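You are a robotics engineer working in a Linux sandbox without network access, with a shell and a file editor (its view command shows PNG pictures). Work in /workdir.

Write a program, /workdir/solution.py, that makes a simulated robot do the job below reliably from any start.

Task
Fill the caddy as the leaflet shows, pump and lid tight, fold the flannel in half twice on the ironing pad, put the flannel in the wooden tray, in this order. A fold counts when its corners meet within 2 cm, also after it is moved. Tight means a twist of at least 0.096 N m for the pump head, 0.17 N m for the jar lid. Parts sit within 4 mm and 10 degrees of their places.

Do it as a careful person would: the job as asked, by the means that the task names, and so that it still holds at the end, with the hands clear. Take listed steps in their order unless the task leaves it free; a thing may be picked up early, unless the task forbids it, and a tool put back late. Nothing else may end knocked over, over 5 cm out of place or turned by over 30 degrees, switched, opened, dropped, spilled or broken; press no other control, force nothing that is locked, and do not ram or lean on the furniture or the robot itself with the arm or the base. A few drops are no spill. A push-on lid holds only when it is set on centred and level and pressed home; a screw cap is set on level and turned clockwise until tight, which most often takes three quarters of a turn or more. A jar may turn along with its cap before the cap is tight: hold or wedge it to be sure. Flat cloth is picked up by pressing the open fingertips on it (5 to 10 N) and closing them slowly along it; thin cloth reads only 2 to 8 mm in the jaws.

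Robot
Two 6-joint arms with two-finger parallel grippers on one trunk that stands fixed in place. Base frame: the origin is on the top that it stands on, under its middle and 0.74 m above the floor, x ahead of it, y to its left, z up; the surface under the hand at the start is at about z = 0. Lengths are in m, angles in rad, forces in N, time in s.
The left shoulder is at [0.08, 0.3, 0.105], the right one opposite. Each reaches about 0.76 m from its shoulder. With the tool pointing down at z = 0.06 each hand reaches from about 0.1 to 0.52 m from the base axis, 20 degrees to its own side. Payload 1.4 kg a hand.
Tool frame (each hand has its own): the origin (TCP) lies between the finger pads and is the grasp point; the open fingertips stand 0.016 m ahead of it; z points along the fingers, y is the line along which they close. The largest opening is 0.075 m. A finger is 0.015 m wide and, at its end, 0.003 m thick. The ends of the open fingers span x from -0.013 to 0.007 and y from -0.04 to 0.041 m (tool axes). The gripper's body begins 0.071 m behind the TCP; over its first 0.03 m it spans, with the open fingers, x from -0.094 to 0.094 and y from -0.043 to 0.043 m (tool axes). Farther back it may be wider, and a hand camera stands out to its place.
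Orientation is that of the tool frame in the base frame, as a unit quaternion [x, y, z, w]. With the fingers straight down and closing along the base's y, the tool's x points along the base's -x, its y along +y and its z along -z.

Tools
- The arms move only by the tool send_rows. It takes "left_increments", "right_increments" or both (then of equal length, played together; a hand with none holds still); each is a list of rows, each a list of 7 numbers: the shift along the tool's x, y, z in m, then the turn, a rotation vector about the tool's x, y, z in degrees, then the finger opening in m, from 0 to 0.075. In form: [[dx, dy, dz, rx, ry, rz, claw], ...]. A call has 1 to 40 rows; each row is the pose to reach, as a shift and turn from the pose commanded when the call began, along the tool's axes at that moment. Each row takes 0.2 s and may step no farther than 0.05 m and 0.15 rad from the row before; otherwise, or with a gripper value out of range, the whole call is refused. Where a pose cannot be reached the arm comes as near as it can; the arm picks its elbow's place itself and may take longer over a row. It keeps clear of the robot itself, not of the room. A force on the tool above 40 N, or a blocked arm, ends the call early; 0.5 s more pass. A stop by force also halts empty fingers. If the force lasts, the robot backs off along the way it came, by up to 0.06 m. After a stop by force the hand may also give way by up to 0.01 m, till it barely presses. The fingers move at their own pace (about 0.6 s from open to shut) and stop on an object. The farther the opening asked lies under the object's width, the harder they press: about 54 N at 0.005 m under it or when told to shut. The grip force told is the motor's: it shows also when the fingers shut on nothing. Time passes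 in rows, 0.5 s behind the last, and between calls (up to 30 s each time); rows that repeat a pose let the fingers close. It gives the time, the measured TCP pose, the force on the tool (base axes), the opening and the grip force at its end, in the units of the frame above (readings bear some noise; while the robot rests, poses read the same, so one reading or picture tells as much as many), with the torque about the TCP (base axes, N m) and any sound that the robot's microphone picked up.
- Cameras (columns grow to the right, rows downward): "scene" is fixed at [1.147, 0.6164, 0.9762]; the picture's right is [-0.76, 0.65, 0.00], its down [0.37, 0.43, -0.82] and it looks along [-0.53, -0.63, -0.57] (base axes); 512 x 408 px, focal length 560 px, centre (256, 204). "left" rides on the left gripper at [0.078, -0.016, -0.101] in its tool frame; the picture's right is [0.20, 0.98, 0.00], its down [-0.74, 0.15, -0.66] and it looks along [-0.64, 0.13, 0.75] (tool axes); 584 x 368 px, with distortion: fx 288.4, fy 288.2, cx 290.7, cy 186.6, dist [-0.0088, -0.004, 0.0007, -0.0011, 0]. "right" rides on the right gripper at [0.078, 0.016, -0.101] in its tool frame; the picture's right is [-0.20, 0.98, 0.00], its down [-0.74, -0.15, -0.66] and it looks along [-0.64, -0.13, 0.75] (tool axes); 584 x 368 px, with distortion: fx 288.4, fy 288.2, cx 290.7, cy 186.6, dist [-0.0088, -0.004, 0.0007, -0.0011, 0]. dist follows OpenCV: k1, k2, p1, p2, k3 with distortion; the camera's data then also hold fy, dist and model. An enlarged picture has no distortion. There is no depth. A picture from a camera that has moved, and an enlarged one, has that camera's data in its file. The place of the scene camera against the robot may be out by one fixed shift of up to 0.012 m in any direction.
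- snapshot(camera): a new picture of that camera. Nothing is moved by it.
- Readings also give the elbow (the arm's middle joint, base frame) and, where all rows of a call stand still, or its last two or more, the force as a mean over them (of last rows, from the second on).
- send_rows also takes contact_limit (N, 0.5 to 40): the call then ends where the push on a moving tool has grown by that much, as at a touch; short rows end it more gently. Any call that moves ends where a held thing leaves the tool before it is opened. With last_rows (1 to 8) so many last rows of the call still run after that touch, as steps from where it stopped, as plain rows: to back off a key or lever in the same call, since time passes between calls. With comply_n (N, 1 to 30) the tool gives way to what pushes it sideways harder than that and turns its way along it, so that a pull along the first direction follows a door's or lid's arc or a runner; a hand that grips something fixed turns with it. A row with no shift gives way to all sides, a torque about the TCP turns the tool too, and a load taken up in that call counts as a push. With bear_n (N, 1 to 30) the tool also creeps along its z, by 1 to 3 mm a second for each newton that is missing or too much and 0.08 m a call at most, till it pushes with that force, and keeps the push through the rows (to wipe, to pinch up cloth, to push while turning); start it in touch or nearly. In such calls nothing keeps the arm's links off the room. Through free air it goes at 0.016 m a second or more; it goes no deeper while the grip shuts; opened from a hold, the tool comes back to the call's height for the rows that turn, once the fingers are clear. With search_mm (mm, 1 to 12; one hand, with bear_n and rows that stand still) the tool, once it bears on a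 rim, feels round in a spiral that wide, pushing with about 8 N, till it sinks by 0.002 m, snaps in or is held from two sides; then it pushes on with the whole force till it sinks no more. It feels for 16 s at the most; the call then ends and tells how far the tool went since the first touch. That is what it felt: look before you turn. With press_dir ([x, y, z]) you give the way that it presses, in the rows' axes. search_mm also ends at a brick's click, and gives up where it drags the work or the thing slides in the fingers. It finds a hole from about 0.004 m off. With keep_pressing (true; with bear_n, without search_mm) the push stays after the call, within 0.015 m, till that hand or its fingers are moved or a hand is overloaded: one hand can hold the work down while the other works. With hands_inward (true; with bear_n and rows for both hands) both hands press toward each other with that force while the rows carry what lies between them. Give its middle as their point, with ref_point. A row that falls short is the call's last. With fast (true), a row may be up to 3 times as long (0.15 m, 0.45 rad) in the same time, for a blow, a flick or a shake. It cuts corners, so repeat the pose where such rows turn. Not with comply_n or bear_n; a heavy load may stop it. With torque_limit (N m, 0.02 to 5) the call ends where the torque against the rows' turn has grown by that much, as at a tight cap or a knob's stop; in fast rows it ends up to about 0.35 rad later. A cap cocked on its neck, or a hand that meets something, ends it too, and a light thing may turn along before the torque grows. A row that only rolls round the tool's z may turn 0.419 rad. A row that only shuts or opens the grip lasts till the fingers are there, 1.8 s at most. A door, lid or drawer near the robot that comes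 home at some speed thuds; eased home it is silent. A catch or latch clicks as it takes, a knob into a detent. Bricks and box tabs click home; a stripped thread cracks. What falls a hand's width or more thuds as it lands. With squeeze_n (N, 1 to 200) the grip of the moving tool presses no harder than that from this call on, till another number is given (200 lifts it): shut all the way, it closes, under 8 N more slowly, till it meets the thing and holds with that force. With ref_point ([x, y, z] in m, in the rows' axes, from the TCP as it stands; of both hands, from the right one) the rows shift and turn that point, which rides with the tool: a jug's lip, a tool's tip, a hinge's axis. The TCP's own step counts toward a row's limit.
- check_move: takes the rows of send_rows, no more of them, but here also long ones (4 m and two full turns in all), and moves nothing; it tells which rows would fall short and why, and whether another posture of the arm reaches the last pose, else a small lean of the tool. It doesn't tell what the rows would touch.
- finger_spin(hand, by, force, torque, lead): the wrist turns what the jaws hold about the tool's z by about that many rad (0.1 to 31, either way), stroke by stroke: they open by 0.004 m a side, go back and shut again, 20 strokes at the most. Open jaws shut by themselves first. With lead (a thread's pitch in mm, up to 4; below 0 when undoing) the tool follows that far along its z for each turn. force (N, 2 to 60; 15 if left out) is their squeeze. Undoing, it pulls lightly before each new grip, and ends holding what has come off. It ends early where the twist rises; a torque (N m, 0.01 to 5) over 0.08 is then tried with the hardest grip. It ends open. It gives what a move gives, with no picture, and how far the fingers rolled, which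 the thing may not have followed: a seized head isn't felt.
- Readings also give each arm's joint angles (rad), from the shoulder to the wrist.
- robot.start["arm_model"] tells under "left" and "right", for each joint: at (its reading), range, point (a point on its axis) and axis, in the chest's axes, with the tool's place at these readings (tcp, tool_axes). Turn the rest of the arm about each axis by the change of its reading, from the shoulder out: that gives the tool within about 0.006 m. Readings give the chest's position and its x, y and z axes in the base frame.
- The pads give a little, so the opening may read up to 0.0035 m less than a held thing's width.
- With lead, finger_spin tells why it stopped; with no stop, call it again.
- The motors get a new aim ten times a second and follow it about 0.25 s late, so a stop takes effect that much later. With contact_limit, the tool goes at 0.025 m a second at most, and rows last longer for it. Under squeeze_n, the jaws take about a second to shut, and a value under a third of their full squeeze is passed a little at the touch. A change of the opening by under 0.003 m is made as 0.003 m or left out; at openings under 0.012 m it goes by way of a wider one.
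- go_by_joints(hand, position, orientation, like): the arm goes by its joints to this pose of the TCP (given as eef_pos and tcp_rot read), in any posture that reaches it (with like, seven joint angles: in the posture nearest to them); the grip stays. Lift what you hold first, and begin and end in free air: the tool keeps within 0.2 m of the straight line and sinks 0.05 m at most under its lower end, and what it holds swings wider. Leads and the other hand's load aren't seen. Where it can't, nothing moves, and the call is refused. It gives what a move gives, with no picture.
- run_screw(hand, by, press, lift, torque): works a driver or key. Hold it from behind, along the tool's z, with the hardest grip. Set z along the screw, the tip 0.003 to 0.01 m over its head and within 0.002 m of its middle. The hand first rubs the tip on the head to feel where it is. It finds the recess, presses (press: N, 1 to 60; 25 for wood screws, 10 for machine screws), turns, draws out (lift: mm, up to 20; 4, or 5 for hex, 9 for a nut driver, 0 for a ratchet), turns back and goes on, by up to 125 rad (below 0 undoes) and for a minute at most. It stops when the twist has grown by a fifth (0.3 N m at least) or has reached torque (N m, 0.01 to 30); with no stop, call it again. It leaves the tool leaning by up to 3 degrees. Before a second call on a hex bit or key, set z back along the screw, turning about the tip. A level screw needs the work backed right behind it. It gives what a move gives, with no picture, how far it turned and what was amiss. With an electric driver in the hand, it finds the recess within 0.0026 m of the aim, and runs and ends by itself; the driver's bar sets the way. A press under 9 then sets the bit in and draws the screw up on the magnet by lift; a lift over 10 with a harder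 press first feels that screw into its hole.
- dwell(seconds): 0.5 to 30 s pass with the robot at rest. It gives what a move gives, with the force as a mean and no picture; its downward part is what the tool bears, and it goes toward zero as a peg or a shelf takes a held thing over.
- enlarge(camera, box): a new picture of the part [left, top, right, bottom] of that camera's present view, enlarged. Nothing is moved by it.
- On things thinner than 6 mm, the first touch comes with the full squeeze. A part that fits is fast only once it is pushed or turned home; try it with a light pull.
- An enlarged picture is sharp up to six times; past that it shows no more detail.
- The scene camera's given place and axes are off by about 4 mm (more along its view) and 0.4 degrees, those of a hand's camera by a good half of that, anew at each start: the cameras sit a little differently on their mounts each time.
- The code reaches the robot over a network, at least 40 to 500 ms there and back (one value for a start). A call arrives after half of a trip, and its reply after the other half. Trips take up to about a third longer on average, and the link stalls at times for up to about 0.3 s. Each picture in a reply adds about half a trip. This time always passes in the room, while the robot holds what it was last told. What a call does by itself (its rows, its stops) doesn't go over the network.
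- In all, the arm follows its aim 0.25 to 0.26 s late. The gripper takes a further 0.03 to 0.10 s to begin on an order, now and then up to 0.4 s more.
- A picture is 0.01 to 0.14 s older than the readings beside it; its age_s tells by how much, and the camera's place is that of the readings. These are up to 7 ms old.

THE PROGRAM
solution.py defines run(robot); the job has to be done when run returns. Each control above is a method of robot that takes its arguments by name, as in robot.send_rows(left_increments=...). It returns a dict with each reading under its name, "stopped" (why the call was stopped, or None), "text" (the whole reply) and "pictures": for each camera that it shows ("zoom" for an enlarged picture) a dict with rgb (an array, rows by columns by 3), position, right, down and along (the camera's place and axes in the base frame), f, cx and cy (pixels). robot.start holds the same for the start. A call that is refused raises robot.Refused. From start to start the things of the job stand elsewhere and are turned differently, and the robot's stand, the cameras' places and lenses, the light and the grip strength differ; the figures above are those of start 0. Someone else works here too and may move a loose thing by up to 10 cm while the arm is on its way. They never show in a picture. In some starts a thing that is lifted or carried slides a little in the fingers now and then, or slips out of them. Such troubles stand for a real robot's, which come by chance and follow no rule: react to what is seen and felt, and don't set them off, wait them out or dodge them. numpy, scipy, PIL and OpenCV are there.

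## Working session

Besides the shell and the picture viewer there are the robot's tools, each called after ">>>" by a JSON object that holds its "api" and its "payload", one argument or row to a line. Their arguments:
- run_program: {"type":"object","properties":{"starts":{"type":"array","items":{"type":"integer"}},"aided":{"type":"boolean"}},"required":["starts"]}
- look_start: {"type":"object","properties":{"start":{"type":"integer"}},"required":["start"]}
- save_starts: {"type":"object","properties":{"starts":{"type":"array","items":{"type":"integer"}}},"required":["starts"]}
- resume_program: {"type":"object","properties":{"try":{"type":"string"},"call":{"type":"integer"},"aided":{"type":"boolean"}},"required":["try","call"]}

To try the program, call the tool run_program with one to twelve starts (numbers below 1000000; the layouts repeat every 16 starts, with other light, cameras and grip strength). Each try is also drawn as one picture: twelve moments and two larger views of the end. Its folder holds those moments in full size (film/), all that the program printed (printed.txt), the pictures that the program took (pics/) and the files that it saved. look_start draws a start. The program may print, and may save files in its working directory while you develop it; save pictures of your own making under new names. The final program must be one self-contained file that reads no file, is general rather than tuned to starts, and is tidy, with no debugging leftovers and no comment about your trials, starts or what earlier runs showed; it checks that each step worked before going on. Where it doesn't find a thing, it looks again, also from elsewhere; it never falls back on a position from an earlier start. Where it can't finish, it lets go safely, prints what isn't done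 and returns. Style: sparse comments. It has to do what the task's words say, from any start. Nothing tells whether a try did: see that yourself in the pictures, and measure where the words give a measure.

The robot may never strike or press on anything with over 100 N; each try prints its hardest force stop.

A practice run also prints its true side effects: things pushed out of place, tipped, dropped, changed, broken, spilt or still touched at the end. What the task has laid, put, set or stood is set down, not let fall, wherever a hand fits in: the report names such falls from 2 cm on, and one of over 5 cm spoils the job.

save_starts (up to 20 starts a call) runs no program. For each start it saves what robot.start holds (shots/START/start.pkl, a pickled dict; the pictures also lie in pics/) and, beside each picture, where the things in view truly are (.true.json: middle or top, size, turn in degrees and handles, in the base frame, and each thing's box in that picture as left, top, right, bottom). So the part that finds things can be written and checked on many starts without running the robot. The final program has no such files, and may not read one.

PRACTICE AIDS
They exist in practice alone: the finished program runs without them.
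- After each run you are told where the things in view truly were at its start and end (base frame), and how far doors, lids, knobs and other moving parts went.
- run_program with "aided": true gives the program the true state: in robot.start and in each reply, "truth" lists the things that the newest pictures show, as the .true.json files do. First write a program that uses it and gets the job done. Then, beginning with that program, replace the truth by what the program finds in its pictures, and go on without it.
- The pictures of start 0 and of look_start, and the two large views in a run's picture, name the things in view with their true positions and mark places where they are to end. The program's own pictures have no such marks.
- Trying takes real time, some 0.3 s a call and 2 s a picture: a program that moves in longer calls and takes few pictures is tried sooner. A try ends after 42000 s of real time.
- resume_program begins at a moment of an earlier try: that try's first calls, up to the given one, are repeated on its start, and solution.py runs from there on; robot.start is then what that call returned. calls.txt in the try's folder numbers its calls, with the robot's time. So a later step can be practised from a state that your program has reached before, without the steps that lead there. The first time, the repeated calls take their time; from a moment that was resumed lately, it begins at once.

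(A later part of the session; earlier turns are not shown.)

```bash
cd /workdir && wc -l src/*.py dev/xg.py dev/shim.py dev/devutil.py && cat src/p5_arm.py
```

```text
  107 src/p1_geo.py
  253 src/p2_shapes.py
  123 src/p3_view.py
  242 src/p4_map.py
  334 src/p5_arm.py
  172 src/p6_eyes.py
  301 src/p7_job.py
  257 src/p8_cloth.py
   10 src/p9_run.py
   39 dev/xg.py
   72 dev/shim.py
   50 dev/devutil.py
 1960 total
# ---------------------------------------------------------------- the arms

FINGER_SKIN = np.vstack([skin(piece, step) for piece, step in zip(FINGER, (4, 8, 16))])
FINGER_SLACK = np.interp(FINGER_SKIN[:, 2], (-0.06, 0), (3 * MM, 0))
LINK_SKINS = [(joint, skin(piece, 28)) for joint, piece in LINKS[2:]]
TIP = np.array([-1, 0, 11]) * MM
END = np.array([-1, 0, 16]) * MM
OPEN = 0.075
MARGIN = 10 * MM


class Arm:
    """Kinematics with the learnt errors of the readings, and moves given as true tool poses."""

    AXES = (Z, Y, Y, Y, X, Z)

    def __init__(self, robot, name, world):
        self.robot, self.name, self.world, self.lens = robot, name, world, name + ' lens'
        self.claw, self.gripping, self.held, self.q = OPEN, False, None, None
        self.measure(robot.start['arm_model'][name], np.array(robot.start['chest position']))
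        side = 1 if name == 'right' else -1
        self.body = [np.array(piece) * MM for piece in hand_pieces(side)]
        self.body_skin = np.vstack([skin(piece, 14) for piece in hand_pieces(side)])
        world.arms[name] = self
        world.set(name + ' base', turn(Y, -1.2 * DEG), spread((8, 6, 5), (0.4, 0.3, 0.4)))
        world.set(name + ' offsets', np.zeros(6), np.diag((np.array([0.8, 0.8, 1.8, 2.5, 2.5, 2.8]) * DEG) ** 2))
        world.set(name + ' sag', np.array([0, 0.07, 0, 0.5, 0.08, 0]) * DEG,
                  np.diag((np.array([0.01, 0.03, 0.1, 0.2, 0.15, 0.01]) * DEG) ** 2))
        world.set(name + ' play', np.eye(4), spread(0.6, 0.12))
        self.take(robot.start)
        self.command = self.reading
        self.mount = inv(self.reading) @ lens_pose(robot.start['pictures'][name])
        world.set(self.lens, self.mount, spread((2, 2, 3), 0.2), name)

    def measure(self, model, chest):
        used = [0, 1, 3, 4, 5, 6]
        point, axis = np.array(model['point'])[used] + chest, np.array(model['axis'])[used]
        tool = frame(Rotation.from_matrix(np.array(model['tool_axes']).T), np.array(model['tcp']) + chest)
        self.foot = np.r_[point[0, :2], point[1, 2]]
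        self.lengths = (norm(point[1] - self.foot), norm(point[2] - point[1]), norm(point[3] - point[2]),
                        norm(np.cross(point[4] - point[3], axis[4])))
        self.wrist = carry(inv(tool), point[4:5] + axis[4] * ((point[3] - point[4]) @ axis[4]))[0] * [1, 0, 1]
        q = self.solve(tool)
        sign = np.sign([F[:3, :3] @ a @ b for F, a, b in zip(self.frames(q), self.AXES, axis)])
        reach = np.array(model['range'])[used] - np.array(model['at'])[used, None]
        self.limits = np.sort(q[:, None] + sign[:, None] * reach)
        self.limits[2, 0] = 0.12

    def frames(self, q):
        out, upper, fore, link = self.lengths
        steps = self.foot, out * X, upper * Z, fore * Z, link * Z, 0 * Z
        T, frames = np.eye(4), []
        for step, axis, angle in zip(steps, self.AXES, np.moveaxis(q, -1, 0)):
            T = T @ shift(step) @ turn(axis, angle)
            frames.append(T)
        return frames + [T @ shift(-self.wrist)]

    def solve(self, T):
        out, upper, fore, link = self.lengths
        W = place_of(T @ shift(self.wrist)) - self.foot
        bearing = np.arctan2(W[..., 1], W[..., 0])
        R = turn(Z, -bearing) @ T
        lean = np.arctan2(R[..., 0, 2], R[..., 2, 2]) % (2 * np.pi)
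        r = np.hypot(W[..., 0], W[..., 1]) - out - link * np.sin(lean)
        h = W[..., 2] - link * np.cos(lean)
        elbow = np.arccos(np.clip((r * r + h * h - upper ** 2 - fore ** 2) / (2 * upper * fore), -1, 1))
        shoulder = np.arctan2(r, h) - np.arctan2(fore * np.sin(elbow), upper + fore * np.cos(elbow))
        return np.stack([bearing, shoulder, elbow, lean - shoulder - elbow, -np.arcsin(np.clip(R[..., 1, 2], -1, 1)),
                         np.arctan2(R[..., 1, 0], R[..., 1, 1])], -1)

    @staticmethod
    def load(q):
        """Rough torque of the arm's weight at each joint."""
        a, b, c = np.moveaxis(np.cumsum(q[..., 1:4], -1), -1, 0)
        wrist = np.sin(c) * (1.1 + 0.55 * np.cos(q[..., 4]))
        elbow = wrist + 5.1 * np.sin(b)
        return np.stack([0 * a, elbow + 8.3 * np.sin(a), elbow, wrist, -0.55 * np.cos(c) * np.sin(q[..., 4]), 0 * a], -1)

    def bend(self, q):
        return self.world.value[self.name + ' offsets'] + self.world.value[self.name + ' sag'] * self.load(q)

    def true_frames(self, q):
        return [self.world.value[self.name + ' base'] @ F for F in self.frames(q + self.bend(q))]

    def locate(self):
        value, slot = self.world.value, self.world.slot
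        frames = self.true_frames(self.q)
        T = frames[-1] @ value[self.name + ' play']
        screws = np.array([adjoint(F)[:, 3:] @ axis for F, axis in zip(frames, self.AXES)]).T
        J = np.zeros((6, len(self.world.cov)))
        for part, block in (('base', adjoint(value[self.name + ' base'])), ('offsets', screws),
                            ('sag', screws * self.load(self.q)), ('play', adjoint(T))):
            J[:, slot[self.name + ' ' + part]] = block
        return T, J

    @property
    def pose(self):
        return self.locate()[0]

    @property
    def tip(self):
        return tips(self.pose)

    @property
    def halted(self):
        return self.reply['stopped'] or 'out of reach' in self.reply['text'] and 'out of reach'

    def tool(self, q):
        return self.true_frames(q)[-1] @ self.world.value[self.name + ' play']

    def joints(self, T):
        """The joint readings that put the tool truly at T, and how far they keep from their limits."""
        value = self.world.value
        true = self.solve(inv(value[self.name + ' base']) @ T @ inv(value[self.name + ' play']))
        q = true - self.bend(true - self.bend(true))
        room = np.minimum(q - self.limits[:, 0], self.limits[:, 1] - q).min(-1)
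        return q, np.minimum(room, true[..., 2] - self.limits[2, 0])

    @staticmethod
    def fingers(T, width):
        return [T @ np.diag([1, side, 1, 1]) @ shift(width / 2 * Y) for side in (1, -1)]

    def pieces(self, own=False):
        T = self.pose
        pieces = [carry(F, np.array(piece) * MM) for F in self.fingers(T, self.width) for piece in FINGER]
        if own:
            return pieces + [carry(T, self.body[0])]
        frames = self.true_frames(self.q)
        return pieces + [carry(T, piece) for piece in self.body] + [carry(frames[j], piece * MM) for j, piece in LINKS]

    def take(self, reply):
        self.reply = reply
        self.width = reply[self.name + '_gripper_width']
        self.read(frame(Rotation.from_quat(reply[self.name + '_tcp_rot']), reply[self.name + '_eef_pos']))

    def read(self, reading):
        self.reading, q = reading, self.solve(reading)
        if self.q is not None:
            moved = np.minimum(abs(q - self.q).max() / 0.3, 1)
            self.world.loosen(self.name + ' play', moved * spread(0.5, 0.1))
        self.q = q

    def clearance(self, T, width, allow=None, load=None):
        """For each tool pose, the gap between the arm and all things; below zero where it can't reach."""
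        poses = T.reshape(-1, 4, 4)
        q, room = self.joints(poses)
        gap, able = np.minimum(room, 0) - FAR, np.flatnonzero(room > 0.02)
        hand = [carry(F, FINGER_SKIN) for F in self.fingers(np.eye(4), width)] + [self.body_skin]
        slack = [FINGER_SLACK, FINGER_SLACK, np.full(len(self.body_skin), 4 * MM)]
        if load is not None:
            hand, slack = hand + [load], slack + [np.zeros(len(load))]
        slack = np.concatenate(slack + [np.full(len(points), 8 * MM) for _, points in LINK_SKINS])
        for first in range(0, len(able), 300):
            some = able[first:first + 300]
            frames = self.true_frames(q[some])
            P = [carry(poses[some], np.vstack(hand))] + [carry(frames[j], points) for j, points in LINK_SKINS]
            gap[some] = (self.world.distance(np.concatenate(P, 1), allow or {}, self) - slack).min(1)
        return gap.reshape(T.shape[:-2])

    def sweep(self, a, b, shares):
        return self.tool(a + np.outer(shares, b - a))

    def within_reach(self, path):
        """The path with the hand swung out about its fingertips as far as the joints need it."""
        def swung(angles):
            axes = unit(np.cross(tips(path) - self.foot, Z)) * angles[..., None]
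            return posed(small(np.concatenate([0 * axes, axes], -1)) @ path, tips(path))

        angles = np.arange(0, 52, 2)[:, None] * DEG + np.zeros(len(path))
        need = angles[(np.minimum(self.joints(swung(angles))[1], 0.2) - 0.02 * angles).argmax(0), 0]
        gone = np.r_[0, np.cumsum(norm(np.diff(tips(path), axis=0), axis=1))]
        return swung((need - 4 * abs(gone[:, None] - gone)).max(1))

    def route(self, goal):
        """A clear way to the goal: the shortest through a random road map, checked edge by edge."""
        load = carry(self.world.value[self.held], SHAPES[self.held].skin) if self.held else None
        width = self.width if self.gripping else max(self.width, self.claw)
        ends = np.array([self.pose, goal])
        marks = np.array([[0, 0, 0.016], [0.09, 0, -0.11], [-0.09, 0, -0.08]])
        least = np.clip(self.clearance(ends, width, load=load), -FAR, MARGIN) - MM

        def lacks(T):
            away = norm(carry(T, marks)[:, None] - carry(ends, marks), axis=-1).max(-1)
            need = np.minimum((least + 0.15 * away).min(1), MARGIN)
            free = self.clearance(T, width, load=load)
            return (np.where(free > -FAR, free, np.where(away.min(1) < 0.02, FAR, -1)) < need)

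        def steps(a, b):
            T = carry(self.sweep(a, b, np.linspace(0, 1, 9)), marks)
            return int(norm(np.diff(T, axis=0), axis=-1).max(1).sum() / (12 * MM)) + 2

        nodes, verdicts = np.array([self.q, self.joints(goal)[0]]), {}
        for count in (0, 60, 200, 500):
            share = RANDOM.uniform(-0.3, 1.3, (count, 1)).clip(0, 1)
            q = RANDOM.uniform(0.2, 1, (count, 1)) * RANDOM.normal(0, (0.2, 0.15, 0.2, 0.25, 0.15, 0.5), (count, 6))
            q[:, 1] -= RANDOM.uniform(0.1, 0.5, count)
            if not count:
                share, q = np.repeat([[0], [0.5], [1]], 4, 0), np.outer(np.tile([0.1, 0.2, 0.3, 0.42], 3), -np.eye(6)[1])
            q = np.clip(q + nodes[0] + share * (nodes[1] - nodes[0]), self.limits[:, 0] + 0.1, self.limits[:, 1] - 0.1)
            T = self.true_frames(q)[-1]
            level = tilt_of(T @ self.world.value[self.held]) < 30 * DEG if self.held else True
            nodes = np.vstack([nodes, q[level & ~lacks(T)]])
            cost = norm((nodes[:, None] - nodes) * [2, 2, 1.5, 1, 1, 0.7], axis=-1)
            cost = (cost + 0.15 * cost ** 2 + 0.25) * (1 - np.eye(len(nodes)))
            for (a, b), clear in verdicts.items():
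                cost[a, b] = cost[b, a] = cost[a, b] * clear
            for _ in range(60):
                length, before = dijkstra(cost, indices=1, return_predecessors=True)
                if np.isinf(length[0]):
                    break
                way = [0]
                while way[-1] != 1:
                    way.append(before[way[-1]])
                for a, b in zip(way, way[1:]):
                    if (a, b) not in verdicts:
                        shares = np.linspace(0, 1, steps(nodes[a], nodes[b]) + 1)[1:-1]
                        verdicts[a, b] = not lacks(self.sweep(nodes[a], nodes[b], shares)).any()
                    if not verdicts[a, b]:
                        cost[a, b] = cost[b, a] = 0
                        break
                else:
                    return np.vstack([paced(self.sweep(nodes[a], nodes[b], np.linspace(0, 1, 300)))
                                      for a, b in zip(way, way[1:])])
        raise Trouble('the %s hand finds no clear way' % self.name)

    def rows(self, path, trust=0.3):
        """Rows count from the last command; trust is how much of the present lag behind it is made up for."""
        self.command = self.command @ small(trust * between(self.command, self.reading))
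        steps = between(self.command, self.frames(self.joints(np.array(path))[0])[-1])
        return np.c_[steps[:, :3], steps[:, 3:] / DEG, np.full(len(steps), self.claw)].tolist()

    def moved(self, rows, reply):
        self.take(reply)
        self.command = self.command @ small(np.array(rows[-1][:6]) * ([1] * 3 + [DEG] * 3))
        lag = between(self.command, self.reading)
        if self.halted or norm(lag[:3]) > 7 * MM or norm(lag[3:]) > 2 * DEG:
            self.command = self.reading

    def send(self, rows, **options):
        self.moved(rows, self.robot.send_rows(**{self.name + '_increments': rows}, **options))
        if 'bear_n' in options:
            self.command = self.reading
        return not self.halted

    def follow(self, path, trust=0.3, **options):
        """Sends the poses as rows; tells whether all of them ran."""
        return all(self.send(self.rows(path[i:i + 40], trust * (i == 0)), **options) for i in range(0, len(path), 40))

    def go(self, goal):
        if not self.follow(self.route(goal)):
            raise Trouble('the %s hand was stopped on its way: %s' % (self.name, self.halted))

    def glide(self, goal, step=0.03, **options):
        return self.follow(paced(straight(self.pose, goal), step), **options)

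    def settle(self, goal, point=TIP, within=0.5 * MM, tries=6):
        """Creeps up on a pose against the joints' friction, till a point of the tool is there."""
        for _ in range(tries):
            if self.miss(goal, point) < within and norm(between(self.pose, goal)[3:]) < DEG:
                return
            self.glide(goal, trust=0.8)

    def steal_up(self, goal, within=0.6 * MM, point=TIP, tries=4):
        """Comes down on a pose with every joint always moving the same way, so that their friction can be allowed for."""
        shares = np.array([1, 1, 0.8, 0.6, 0.4, 0.2, 0.07, 0])
        q = self.joints(raised(goal, 7 * MM * shares))[0] + np.outer(shares, (0.01, 0, 0, 0, 0.02, 0.02))
        for trust in (0.5, 1, 0.7, 0.6)[:tries]:
            self.follow(self.tool(q), trust)
            if self.miss(goal, point) < within:
                return

    def miss(self, goal, point=TIP):
        return norm((carry(goal, point[None]) - carry(self.pose, point[None])) * [1, 1, 0.5])

    def press(self, rows, force, **options):
        return self.send(rows, bear_n=force, press_dir=(-self.command[2, :3]).tolist(), **options)

    def jaws(self, claw, squeeze=None):
        self.claw, self.gripping = float(min(claw, OPEN)), squeeze is not None
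        self.send([[0] * 6 + [self.claw]] * 2, **({'squeeze_n': squeeze} if squeeze else {}))


def straight(A, B):
    return A @ small(np.outer(np.linspace(0, 1, 200), between(A, B)))


def paced(poses, step=0.035, angle=0.115):
    """Rows out of a dense run of poses, easing in and out."""
    moves = between(poses[:-1], poses[1:])
    gone = np.r_[0, np.cumsum(np.maximum(norm(moves[:, :3], axis=1) / step, norm(moves[:, 3:], axis=1) / angle))]
    n = int(gone[-1]) + 1 + (gone[-1] > 0.3) + (gone[-1] > 1)
    pace = np.minimum(np.minimum(np.arange(1, n + 1), np.arange(n, 0, -1)) / 2, 1)
    index = np.searchsorted(gone, gone[-1] * np.cumsum(pace)[:-1] / pace.sum())
    return poses[np.r_[index, -1]]


def tips(T):
    return carry(T, END[None])[..., 0, :]


def posed(T, tip):
    return shift(tip - tips(T)) @ T


def leaned(T, toward, degrees):
    return posed(turn(np.cross(toward, Z), degrees * DEG) @ T, tips(T))


def through(poses):
    """A dense path on which the fingertips go straight from pose to pose."""
    shares = np.linspace(0, 1, 31)[1:, None]
    return np.vstack([posed(A @ small(shares * between(A, B)), tips(A) + shares * (tips(B) - tips(A)))
                      for A, B in zip(poses, poses[1:])])


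def move(ways, step=12 * MM, trust=0.3):
    """Moves the hands together, each through as many poses of its own; tells whether they got there."""
    joints = {arm: np.vstack([arm.q, arm.joints(arm.within_reach(through([arm.pose, *way])))[0]]) for arm, way in ways.items()}
    twists = np.array([between(arm.tool(q[:-1]), arm.tool(q[1:])) for arm, q in joints.items()])
    gone = np.r_[0, np.cumsum(np.maximum(norm(twists[..., :3], axis=-1) / step, norm(twists[..., 3:], axis=-1) / 0.085).max(0))]
    marks = np.linspace(0, gone[-1], int(gone[-1]) + 2)[1:]
    for first in range(0, len(marks), 40):
        if not play({arm: arm.tool(np.transpose([np.interp(marks[first:first + 40], gone, angle) for angle in q.T]))
                     for arm, q in joints.items()}, trust * (first == 0)):
            return False
    return True


def play(paths, trust=0):
    rows = {arm: arm.rows(path, trust) for arm, path in paths.items()}
    reply = next(iter(rows)).robot.send_rows(**{arm.name + '_increments': rows[arm] for arm in rows})
    for arm in rows:
        arm.moved(rows[arm], reply)
    return not arm.halted
```

```bash
cd /workdir && cat src/p7_job.py && cat dev/xg.py
```

```text
# ---------------------------------------------------------------- the caddy

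PITCHES = np.arange(0, 61, 7.5) * DEG
APPROACH = 45 * MM
GOOD_GAP = 8 * MM
CAPS = {'pump': 0.096, 'lid': 0.17}
Grip = namedtuple('Grip', 'merit tool way pitch side width')


def grip_on(height, yaw, pitch):
    """The tool, in a part's frame, with the fingertips at a height over its foot."""
    return shift(np.multiply.outer(height + 5 * np.cos(pitch) + 6 * np.sin(pitch), MM * Z)) @ aimed(yaw, pitch) @ shift(-TIP)


class Caddy:
    """Takes the parts to their places with one hand."""

    def __init__(self, world, eyes, arm):
        self.world, self.eyes, self.arm = world, eyes, arm

    def look(self, focus=None):
        close = self.eyes.bench() if focus is None else self.eyes.around(focus, 0.06)
        return self.eyes.look([self.eyes.hand(self.arm), close])

    def vantages(self):
        middle = place_of(self.world['caddy']) * [1, 1, 0]
        for x, y, z, yaw in ((0.08, 0.33, 0.18, -55), (0.06, 0.1, 0.19, -30), (0.15, 0.18, 0.19, -70), (0.05, 0, 0.18, -15)):
            poses = shift(middle + (x, y, z)) @ aimed(yaw * DEG, PITCHES)
            able = self.arm.clearance(poses, OPEN) > MARGIN
            if able.any():
                yield poses[able.argmax()]

    def survey(self):
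        world, eyes, arm = self.world, self.eyes, self.arm
        eyes.find_caddy()
        views = [eyes.bench(), View(arm.reply['pictures'][arm.name], arm.lens)]
        world.fit(views, world.align(views[1]))
        eyes.find_furniture(eyes.whole)
        eyes.find_parts(views[:1])
        world.fit(views + [eyes.whole])
        for pose in self.vantages():
            arm.go(pose)
            views = [eyes.bench(), eyes.hand(arm)]
            eyes.look(views)
            eyes.forget_doubtful(views)
            whole = eyes.scene()
            eyes.find_furniture(whole)
            eyes.find_parts(views)
            eyes.find_parts(views[:1])
            eyes.look(views + [whole])
            if all(name in world.things for name in SHAPES):
                return
        raise Trouble('not found: ' + ', '.join(name for name in SHAPES if name not in world.things))

    def best_grip(self, name, poses, pitch, side, spare, lift):
        """Over a part's poses and the turns that make no difference, the grip that has most room."""
        part, period = PARTS[name], SHAPES[name].period % (2 * np.pi)
        yaws = np.arange(0, 2 * np.pi - 0.01, period or 7.5 * DEG) + (1 - side) * np.pi / 2
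        tools = (poses.reshape(-1, 1, 4, 4) @ grip_on(part.grip, yaws, pitch)).reshape(-1, 4, 4)
        if name == 'pump' and self.world.parent[name] == 'block':
            tools = tools[nozzle_is_free(inv(poses) @ tools)]
        return self.best_of(name, tools, pitch, side, min(part.widths[side] * MM + 2 * spare, OPEN), lift)

    def best_of(self, name, tools, pitch, side, width, lift):
        allow = {name: 1, PARTS[name].base: 4 * MM}
        room = self.arm.joints(raised(tools[:, None], np.array([0, lift])))[1].min(1)
        able = np.flatnonzero(room > 0.05)
        if not len(able):
            return Grip(-1, None, None, pitch, side, width)
        near = self.arm.clearance(raised(tools[able], 4 * MM), width, allow)
        order = np.argsort(-np.minimum(near, GOOD_GAP) - 0.1 * near - 6 * MM * np.minimum(room[able], 0.4))[:6]
        near, tools, room = near[order], tools[able[order]], room[able[order]]
        ways = unit(Z - np.array([0, 0.7, 9])[:, None] * tools[:, None, :3, 2])
        steps = shift(ways[:, :, None] * APPROACH * np.array([[0.4], [0.7], [1]]))
        gaps = np.minimum(self.arm.clearance(steps @ tools[:, None, None], width, allow).min(-1), near[:, None])
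        merit = np.minimum(gaps, GOOD_GAP) + 0.1 * gaps + (6 * np.minimum(room, 0.4)[:, None] - 3 * pitch - [0, 0.2, 0.4]) * MM
        i, j = np.unravel_index(merit.argmax(), merit.shape)
        return Grip(merit[i, j], tools[i], ways[i, j], pitch, side, width)

    def taking(self, name, poses, pitch, side):
        return self.best_grip(name, poses, pitch, side, 6 * MM, (55 if name == 'pump' else 15) * MM)

    def leaving(self, name, poses, pitch, side):
        return self.best_grip(name, poses, pitch, side, 3.5 * MM, (PARTS[name].depth + 22) * MM)

    def seat(self, name):
        T = self.world[PARTS[name].base] @ seat_of(name)
        return upright(T)

    def plan(self, name):
        """The grip to take a part with, and the spot to set it down on first if no grip gets it home."""
        kinds = [(pitch, side) for side in range(len(PARTS[name].widths)) for pitch in PITCHES]
        takes = [self.taking(name, upright(self.world[name]), *kind) for kind in kinds]
        leaves = [self.leaving(name, self.seat(name), *kind) for kind in kinds]
        take, leave = max(zip(takes, leaves), key=lambda pair: sum(np.sort([grip.merit for grip in pair]) * (1, 0.2)))
        direct = min(take.merit, leave.merit)
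        if direct < 4 * MM:
            for skew in (0, 10 * DEG, 18 * DEG):
                if skew and SHAPES[name].period == np.pi:
                    turned = upright(self.world[name]) @ turn(Z, np.array([-skew, skew]))
                    takes += [self.best_grip(name, turned, *kind, 9 * MM, 15 * MM) for kind in kinds]
                first = max(takes, key=lambda grip: grip.merit)
                if first.merit > 6 * MM:
                    break
            merit, spot = self.spot(name, first, [grip for grip in leaves if grip.merit > max(direct + MM, 0)])
            if min(merit, first.merit) > max(direct + MM, 0):
                return first, spot
        if direct < 0:
            raise Trouble('there is no room to handle the ' + name)
        return take, None

    def spot(self, name, first, seconds):
        """A free spot among the parts where one grip can be changed for another."""
        spots = shift(RANDOM.uniform((0.08, -0.17, 0), (0.26, 0.17, 0), (2500, 3))) @ upright(self.world['caddy'])
        spots = spots @ turn(Z, RANDOM.uniform(0, np.pi, len(spots)))
        footprint = SHAPES[name].skin[::4] * [1, 1, 0] + 15 * MM * Z
        spots = spots[self.world.distance(carry(spots, footprint), {name: 1}).min(1) > 9 * MM]
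        best = -1, None
        for second in seconds:
            yaws = np.pi * np.arange(2) + (1 - second.side) * np.pi / 2
            tools = raised(spots[:, None] @ grip_on(PARTS[name].grip, yaws, second.pitch), APPROACH)
            for T in spots[self.arm.joints(tools)[1].max(1) > 0.05][:30]:
                merit = second.merit + 3 * MM
                for grip in (second, first):
                    merit = min(merit, self.taking(name, T, grip.pitch, grip.side).merit) if merit > best[0] else merit
                best = (merit, T) if merit > best[0] else best
        return best

    def grasp(self, name, grip):
        """Closes the fingers on the part, unless it turns out to stand elsewhere."""
        world, arm, part = self.world, self.arm, PARTS[name]
        tool = inv(upright(world[name])) @ grip.tool
        arm.claw = grip.width
        arm.go(shift(APPROACH * grip.way) @ grip.tool)
        if self.look():
            return False
        arm.glide(shift(14 * MM * grip.way) @ upright(world[name]) @ tool, 8 * MM)
        if self.look(world[name]):
            self.withdraw(name)
            return False
        goal = upright(world[name]) @ tool
        arm.glide(goal, 3 * MM, trust=0.8)
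        if arm.miss(goal) > 2 * MM:
            arm.steal_up(goal, 1.5 * MM, tries=2)
        arm.jaws(0, part.squeeze)
        if not part.widths[grip.side] * MM - 5 * MM < arm.width < grip.width - 7 * MM:
            arm.jaws(grip.width)
            self.withdraw(name)
            self.look()
            return False
        held = inv(arm.pose) @ world[name]
        skew = wrap(np.arctan2(held[1, 1], held[1, 0]), np.pi / 2) * (SHAPES[name].period == np.pi)
        held = held @ turn(Z, 0.7 * skew)
        held[1, 3] -= carry(held, part.grip * MM * Z[None])[0, 1]
        world.set(name, held, spread(1, (1, 1, 1 + abs(skew) / DEG / 2)), arm.name)
        arm.held = name
        return True

    def pick(self, name, grip):
        if not self.grasp(name, grip):
            return False
        if not self.arm.glide(raised(self.arm.pose, (58 if name == 'pump' else 20) * MM), 15 * MM):
            raise Trouble('the %s did not come up' % name)
        return True

    def holding(self, T):
        """The tool poses that put the held part at T."""
        return T @ inv(self.world.value[self.arm.held])

    def bring(self, part, target):
        """Carries the held part to its target and lowers it until it rests there."""
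        arm = self.arm
        for _ in range(3):
            arm.go(self.holding(raised(target(), (part.depth + 16) * MM)))
            if not self.look():
                break
        if part.depth > part.rim:
            arm.glide(self.holding(raised(target(), (part.depth + 5) * MM)), 5 * MM)
            self.look(target())
            arm.glide(self.holding(raised(target(), (part.depth + 2) * MM)), trust=0.8)
        for attempt in range(6):
            if self.lower(part, target, RANDOM.normal(size=3) * [1, 1, 0] * min(0.4 * attempt, 1.2)):
                return
            arm.glide(self.holding(raised(target(), (part.rim + 12) * MM)), 6 * MM, trust=0)
        raise Trouble('the %s does not go into its place' % arm.held)

    def lower(self, part, target, aside, funnel=1):
        """Dips one edge of the part past the rim, draws it against the rim's side and then levels it."""
        world, arm, name = self.world, self.arm, self.arm.held
        lean = funnel * min(8 * DEG, 4 / max(abs(part.radius), 1)) * bool(part.rim)
        dip = lean * abs(part.radius)

        def tool(lead, ahead, height, share):
            p = aside + funnel * np.sign(part.radius) * ahead * lead + (part.rim + height) * Z
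            return self.holding(target() @ shift(p * MM) @ turn(np.cross(Z, lead), share * lean))

        def room(lead):
            T = tool(lead, 0, 1, 1)
            return (min(arm.clearance(T, arm.width, {part.base: 4 * MM}), GOOD_GAP)
                    + 20 * MM * min(arm.joints(raised(T, 0.015))[1], 0.25))

        def height():
            return (inv(target()) @ world[name])[2, 3] / MM

        lead = max(unit(np.array([(1., 1, 0), (1, -1, 0), (-1, 1, 0), (-1, -1, 0)])), key=room)
        start, foot = (-2, dip + 4, 1), place_of(world.value[name])
        arm.glide(raised(tool(lead, *start), 5 * MM), 8 * MM)
        for attempt in range(4):
            self.look(target())
            if attempt and arm.miss(tool(lead, *start), foot) < (0.8 if part.rim else 1.5) * MM:
                break
            arm.steal_up(tool(lead, *start), 0.7 * MM, foot, 3)
        keys = np.array([start, (-2, 0.5, 1), (2.5, -1, 1), (1, -3, 0.3), (0, -4, 0)]) if part.rim else np.array([start, (0, 0, 0)])
        rows = np.transpose([np.interp(np.arange(1, 3 * len(keys) - 2) / 3, range(len(keys)), key) for key in keys.T])
        arm.follow([tool(lead, *row) for row in rows], 0.9)
        aim = part.rim + keys[-1, 1]
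        while aim > -2.5 and height() - aim < 4:
            aim = max(aim - 3.5, -2.5)
            arm.follow([tool(lead, 0, aim - part.rim + above, 0) for above in (1.5, 0)], 0)
        self.look(target())
        return height() < (part.rim - 3 if name in CAPS else 2.5)

    def release(self, name, grip, base):
        world, arm = self.world, self.arm
        arm.jaws(grip.width)
        T, arm.held = upright(world[name]), None
        T[2, 3] = max(self.seat(name)[2, 3], T[2, 3] * (name in CAPS)) if base else 0
        world.put(name, T, spread((1.5, 1.5, 1.5), (2, 2, 2)) if base else spread((2, 2, 0.03), (0.02, 0.02, 3)), base)
        self.withdraw(name)
        self.look(T)

    def withdraw(self, name):
        T = self.arm.pose
        way = self.best_of(name, T[None], 0, 0, self.arm.width, 0).way
        move({self.arm: [shift(APPROACH * (-T[:3, 2] if way is None else way)) @ T]}, 10 * MM)

    def twist(self, angle, force, limit):
        """Turns the held cap clockwise while bearing down on it."""
        world, arm = self.world, self.arm
        cap, still = world[arm.held], [[0] * 6 + [arm.claw]]
        axis = shift(place_of(self.seat(arm.held)) * [1, 1, 0] + cap[2, 3] * Z) @ turn(Z, yaw_of(cap))
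        shares = np.linspace(0, 1, 200)
        path = axis @ turn(Z, -angle * shares) @ small(np.outer(np.maximum(1 - 5 * shares, 0), between(axis, cap)))
        rows = arm.rows(paced(self.holding(path), angle=0.1), 1)
        arm.press(still * 6 + rows, force, torque_limit=limit)
        turned = (yaw_of(cap) - yaw_of(world[arm.held]) + 0.3) % (2 * np.pi) - 0.3
        self.loaded = arm.reply
        arm.press(still * 9, 1)
        return turned

    def sweep(self, name, pitches, gripped=False):
        """The grip on a seated cap from which the hand can turn it farthest, and how far."""
        T, yaws = shift(place_of(self.seat(name))), np.arange(-180, 180, 5) * DEG
        width, best = (70 if name == 'pump' else 62) * MM, (0, None)
        for pitch in pitches:
            tools = T @ grip_on(PARTS[name].grip, yaws, pitch)
            gap = self.arm.clearance(tools, width, {name: 1, PARTS[name].base: 4 * MM})
            clear = (gap > 5 * MM) & (self.arm.joints(raised(tools, 4 * MM))[1] > 0.06)
            free = nozzle_is_free(inv(self.world[name]) @ tools) if name == 'pump' and not gripped else clear
            lift = (PARTS[name].depth + 22) * MM if gripped else 0
            for i in sorted(np.flatnonzero(clear & free), key=lambda i: -np.argmin(clear[i::-1])):
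                angle = 5 * DEG * (np.argmin(clear[i::-1]) - 1)
                grip = self.best_of(name, tools[i:i + 1], pitch, 0, width, lift) if angle > best[0] else None
                if grip and grip.merit > 4 * MM:
                    best = angle, grip
        return best

    def facing(self, name, place, grip):
        """The target for the held part, turned about its axis to suit the grip."""
        spin = yaw_of(inv(place()) @ grip.tool @ self.world.value[name])
        spin -= wrap(spin, np.pi) * (SHAPES[name].period == np.pi)
        return lambda: place() @ turn(Z, spin)

    def install(self, name):
        part = PARTS[name]
        for _ in range(8):
            take, spot = self.plan(name)
            if not self.pick(name, take):
                continue
            if spot is not None:
                leave = self.leaving(name, spot, take.pitch, take.side)
                self.bring(part._replace(depth=0, rim=0, radius=0), self.facing(name, lambda: spot, leave))
                self.release(name, leave, None)
                continue
            leave = self.leaving(name, self.seat(name), take.pitch, take.side)
            if name in CAPS:
                angle, leave = self.sweep(name, [take.pitch], True)
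            self.bring(part, self.facing(name, lambda: self.seat(name), leave))
            if name in CAPS:
                return self.screw(name, angle, leave)
            return self.release(name, leave, part.base)
        raise Trouble('the %s is not in its place' % name)


def nozzle_is_free(tools):
    """Whether fingers that hold the pump's collar, at these poses in its frame, keep off its nozzle."""
    P = carry(inv(tools), np.linspace(12, 28, 5)[:, None] * MM * X + 35.5 * MM * Z) / MM
    P[..., 1] = abs(P[..., 1]) - 15.3
    return np.min([convex(piece)(P) for piece in FINGER], axis=(0, 2)) > 6


def rel(a,b):
    T={NAMES.get(n,'pump' if n=='pump head' else n):t for n,t in STATE['truth'].items()};A,B=T[a],T[b]
    return '%s y%.0f t%.0f z%.0f | %s y%.0f t%.0f z%.0f | dyaw %.0f'%(a,A['yaw'],A['tilt'],A['foot_top_z'][1]*1000,b,B['yaw'],B['tilt'],B['foot_top_z'][1]*1000,(A['yaw']-B['yaw'])%360)
def caddy_at(): return I(STATE['truth']['bamboo caddy']['centre'][:2])+'%.0f'%STATE['truth']['bamboo caddy']['yaw']
_lower=Caddy.lower
def lower(self,part,target,aside,funnel=1):
    name=self.arm.held
    def one(aside,funnel):
        t=STATE['t'];ok=_lower(self,part,target,aside,funnel);T=inv(target())@self.world[name]
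        log('@ LOW',name,'fun%d'%funnel,'off%.1f'%norm(aside),'OK' if ok else 'FAIL',(T[:3,3]*1000).round(1),'tilt%.1f'%(tilt_of(T)/DEG),'%.0fs'%(STATE['t']-t),caddy_at());return ok
    if part.rim and name not in STATE.setdefault('tested',[]) and STATE.get('tests'):
        STATE['tested'].append(name)
        for fun,off in STATE['tests']:
            a=RANDOM.uniform(0,7)+STATE['t'];one(off*np.array([np.cos(a),np.sin(a),0]),fun)
            self.arm.glide(self.holding(raised(target(),(part.rim+12)*MM)),6*MM,trust=0)
    return one(aside,funnel)
Caddy.lower=lower
def screw(self,name,angle,grip):
    base=PARTS[name].base;total=0
    for force in STATE['forces'][name]:
        t=self.twist(angle,force,STATE['limit']);total+=t;r=self.loaded;self.look(self.seat(name))
        log('@ TW',name,'N%d'%force,'%.0f/%.0f sum %.0f'%(t/DEG,angle/DEG,total/DEG),'F',r['right_wrist_force'],'M',r['right_torque'],r['stopped'] or '',rel(name,base),caddy_at())
        self.release(name,grip,base);T=inv(self.seat(name))@self.world[name]
        log('@   free',rel(name,base),'map',(T[:3,3]*1000).round(1),'yaw %.0f'%(yaw_of(self.world[name])/DEG+90));ckpt(self.eyes)
        if force==STATE['forces'][name][-1]: break
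        for _ in range(3):
            angle,grip=self.sweep(name,PITCHES[1:6])
            if self.grasp(name,grip): break
Caddy.screw=screw
def experiment(robot):
    world=Map();eyes=Eyes(robot,world);R,L=Arm(robot,'right',world),Arm(robot,'left',world);V=variant()
    C=Caddy(world,eyes,R);C.survey();log('@ V',V)
    if V<6:
        STATE.update(limit=(.3,.6)[V%2],forces=dict(pump=[4,5,5,10,15,22],lid=[4,5,5,5,10,15,20,25]))
        names=('bottle','pump','jar','lid') if V<4 else ('jar','lid','bottle','pump')
    else:
        STATE['tests']=[(0,0),(1,2)];names=('bottle','holder','tealight','shade') if V%2 else ('jar','dish','rest','soap','holder')
    for n in names: C.install(n)
    log('@ DONE')
```

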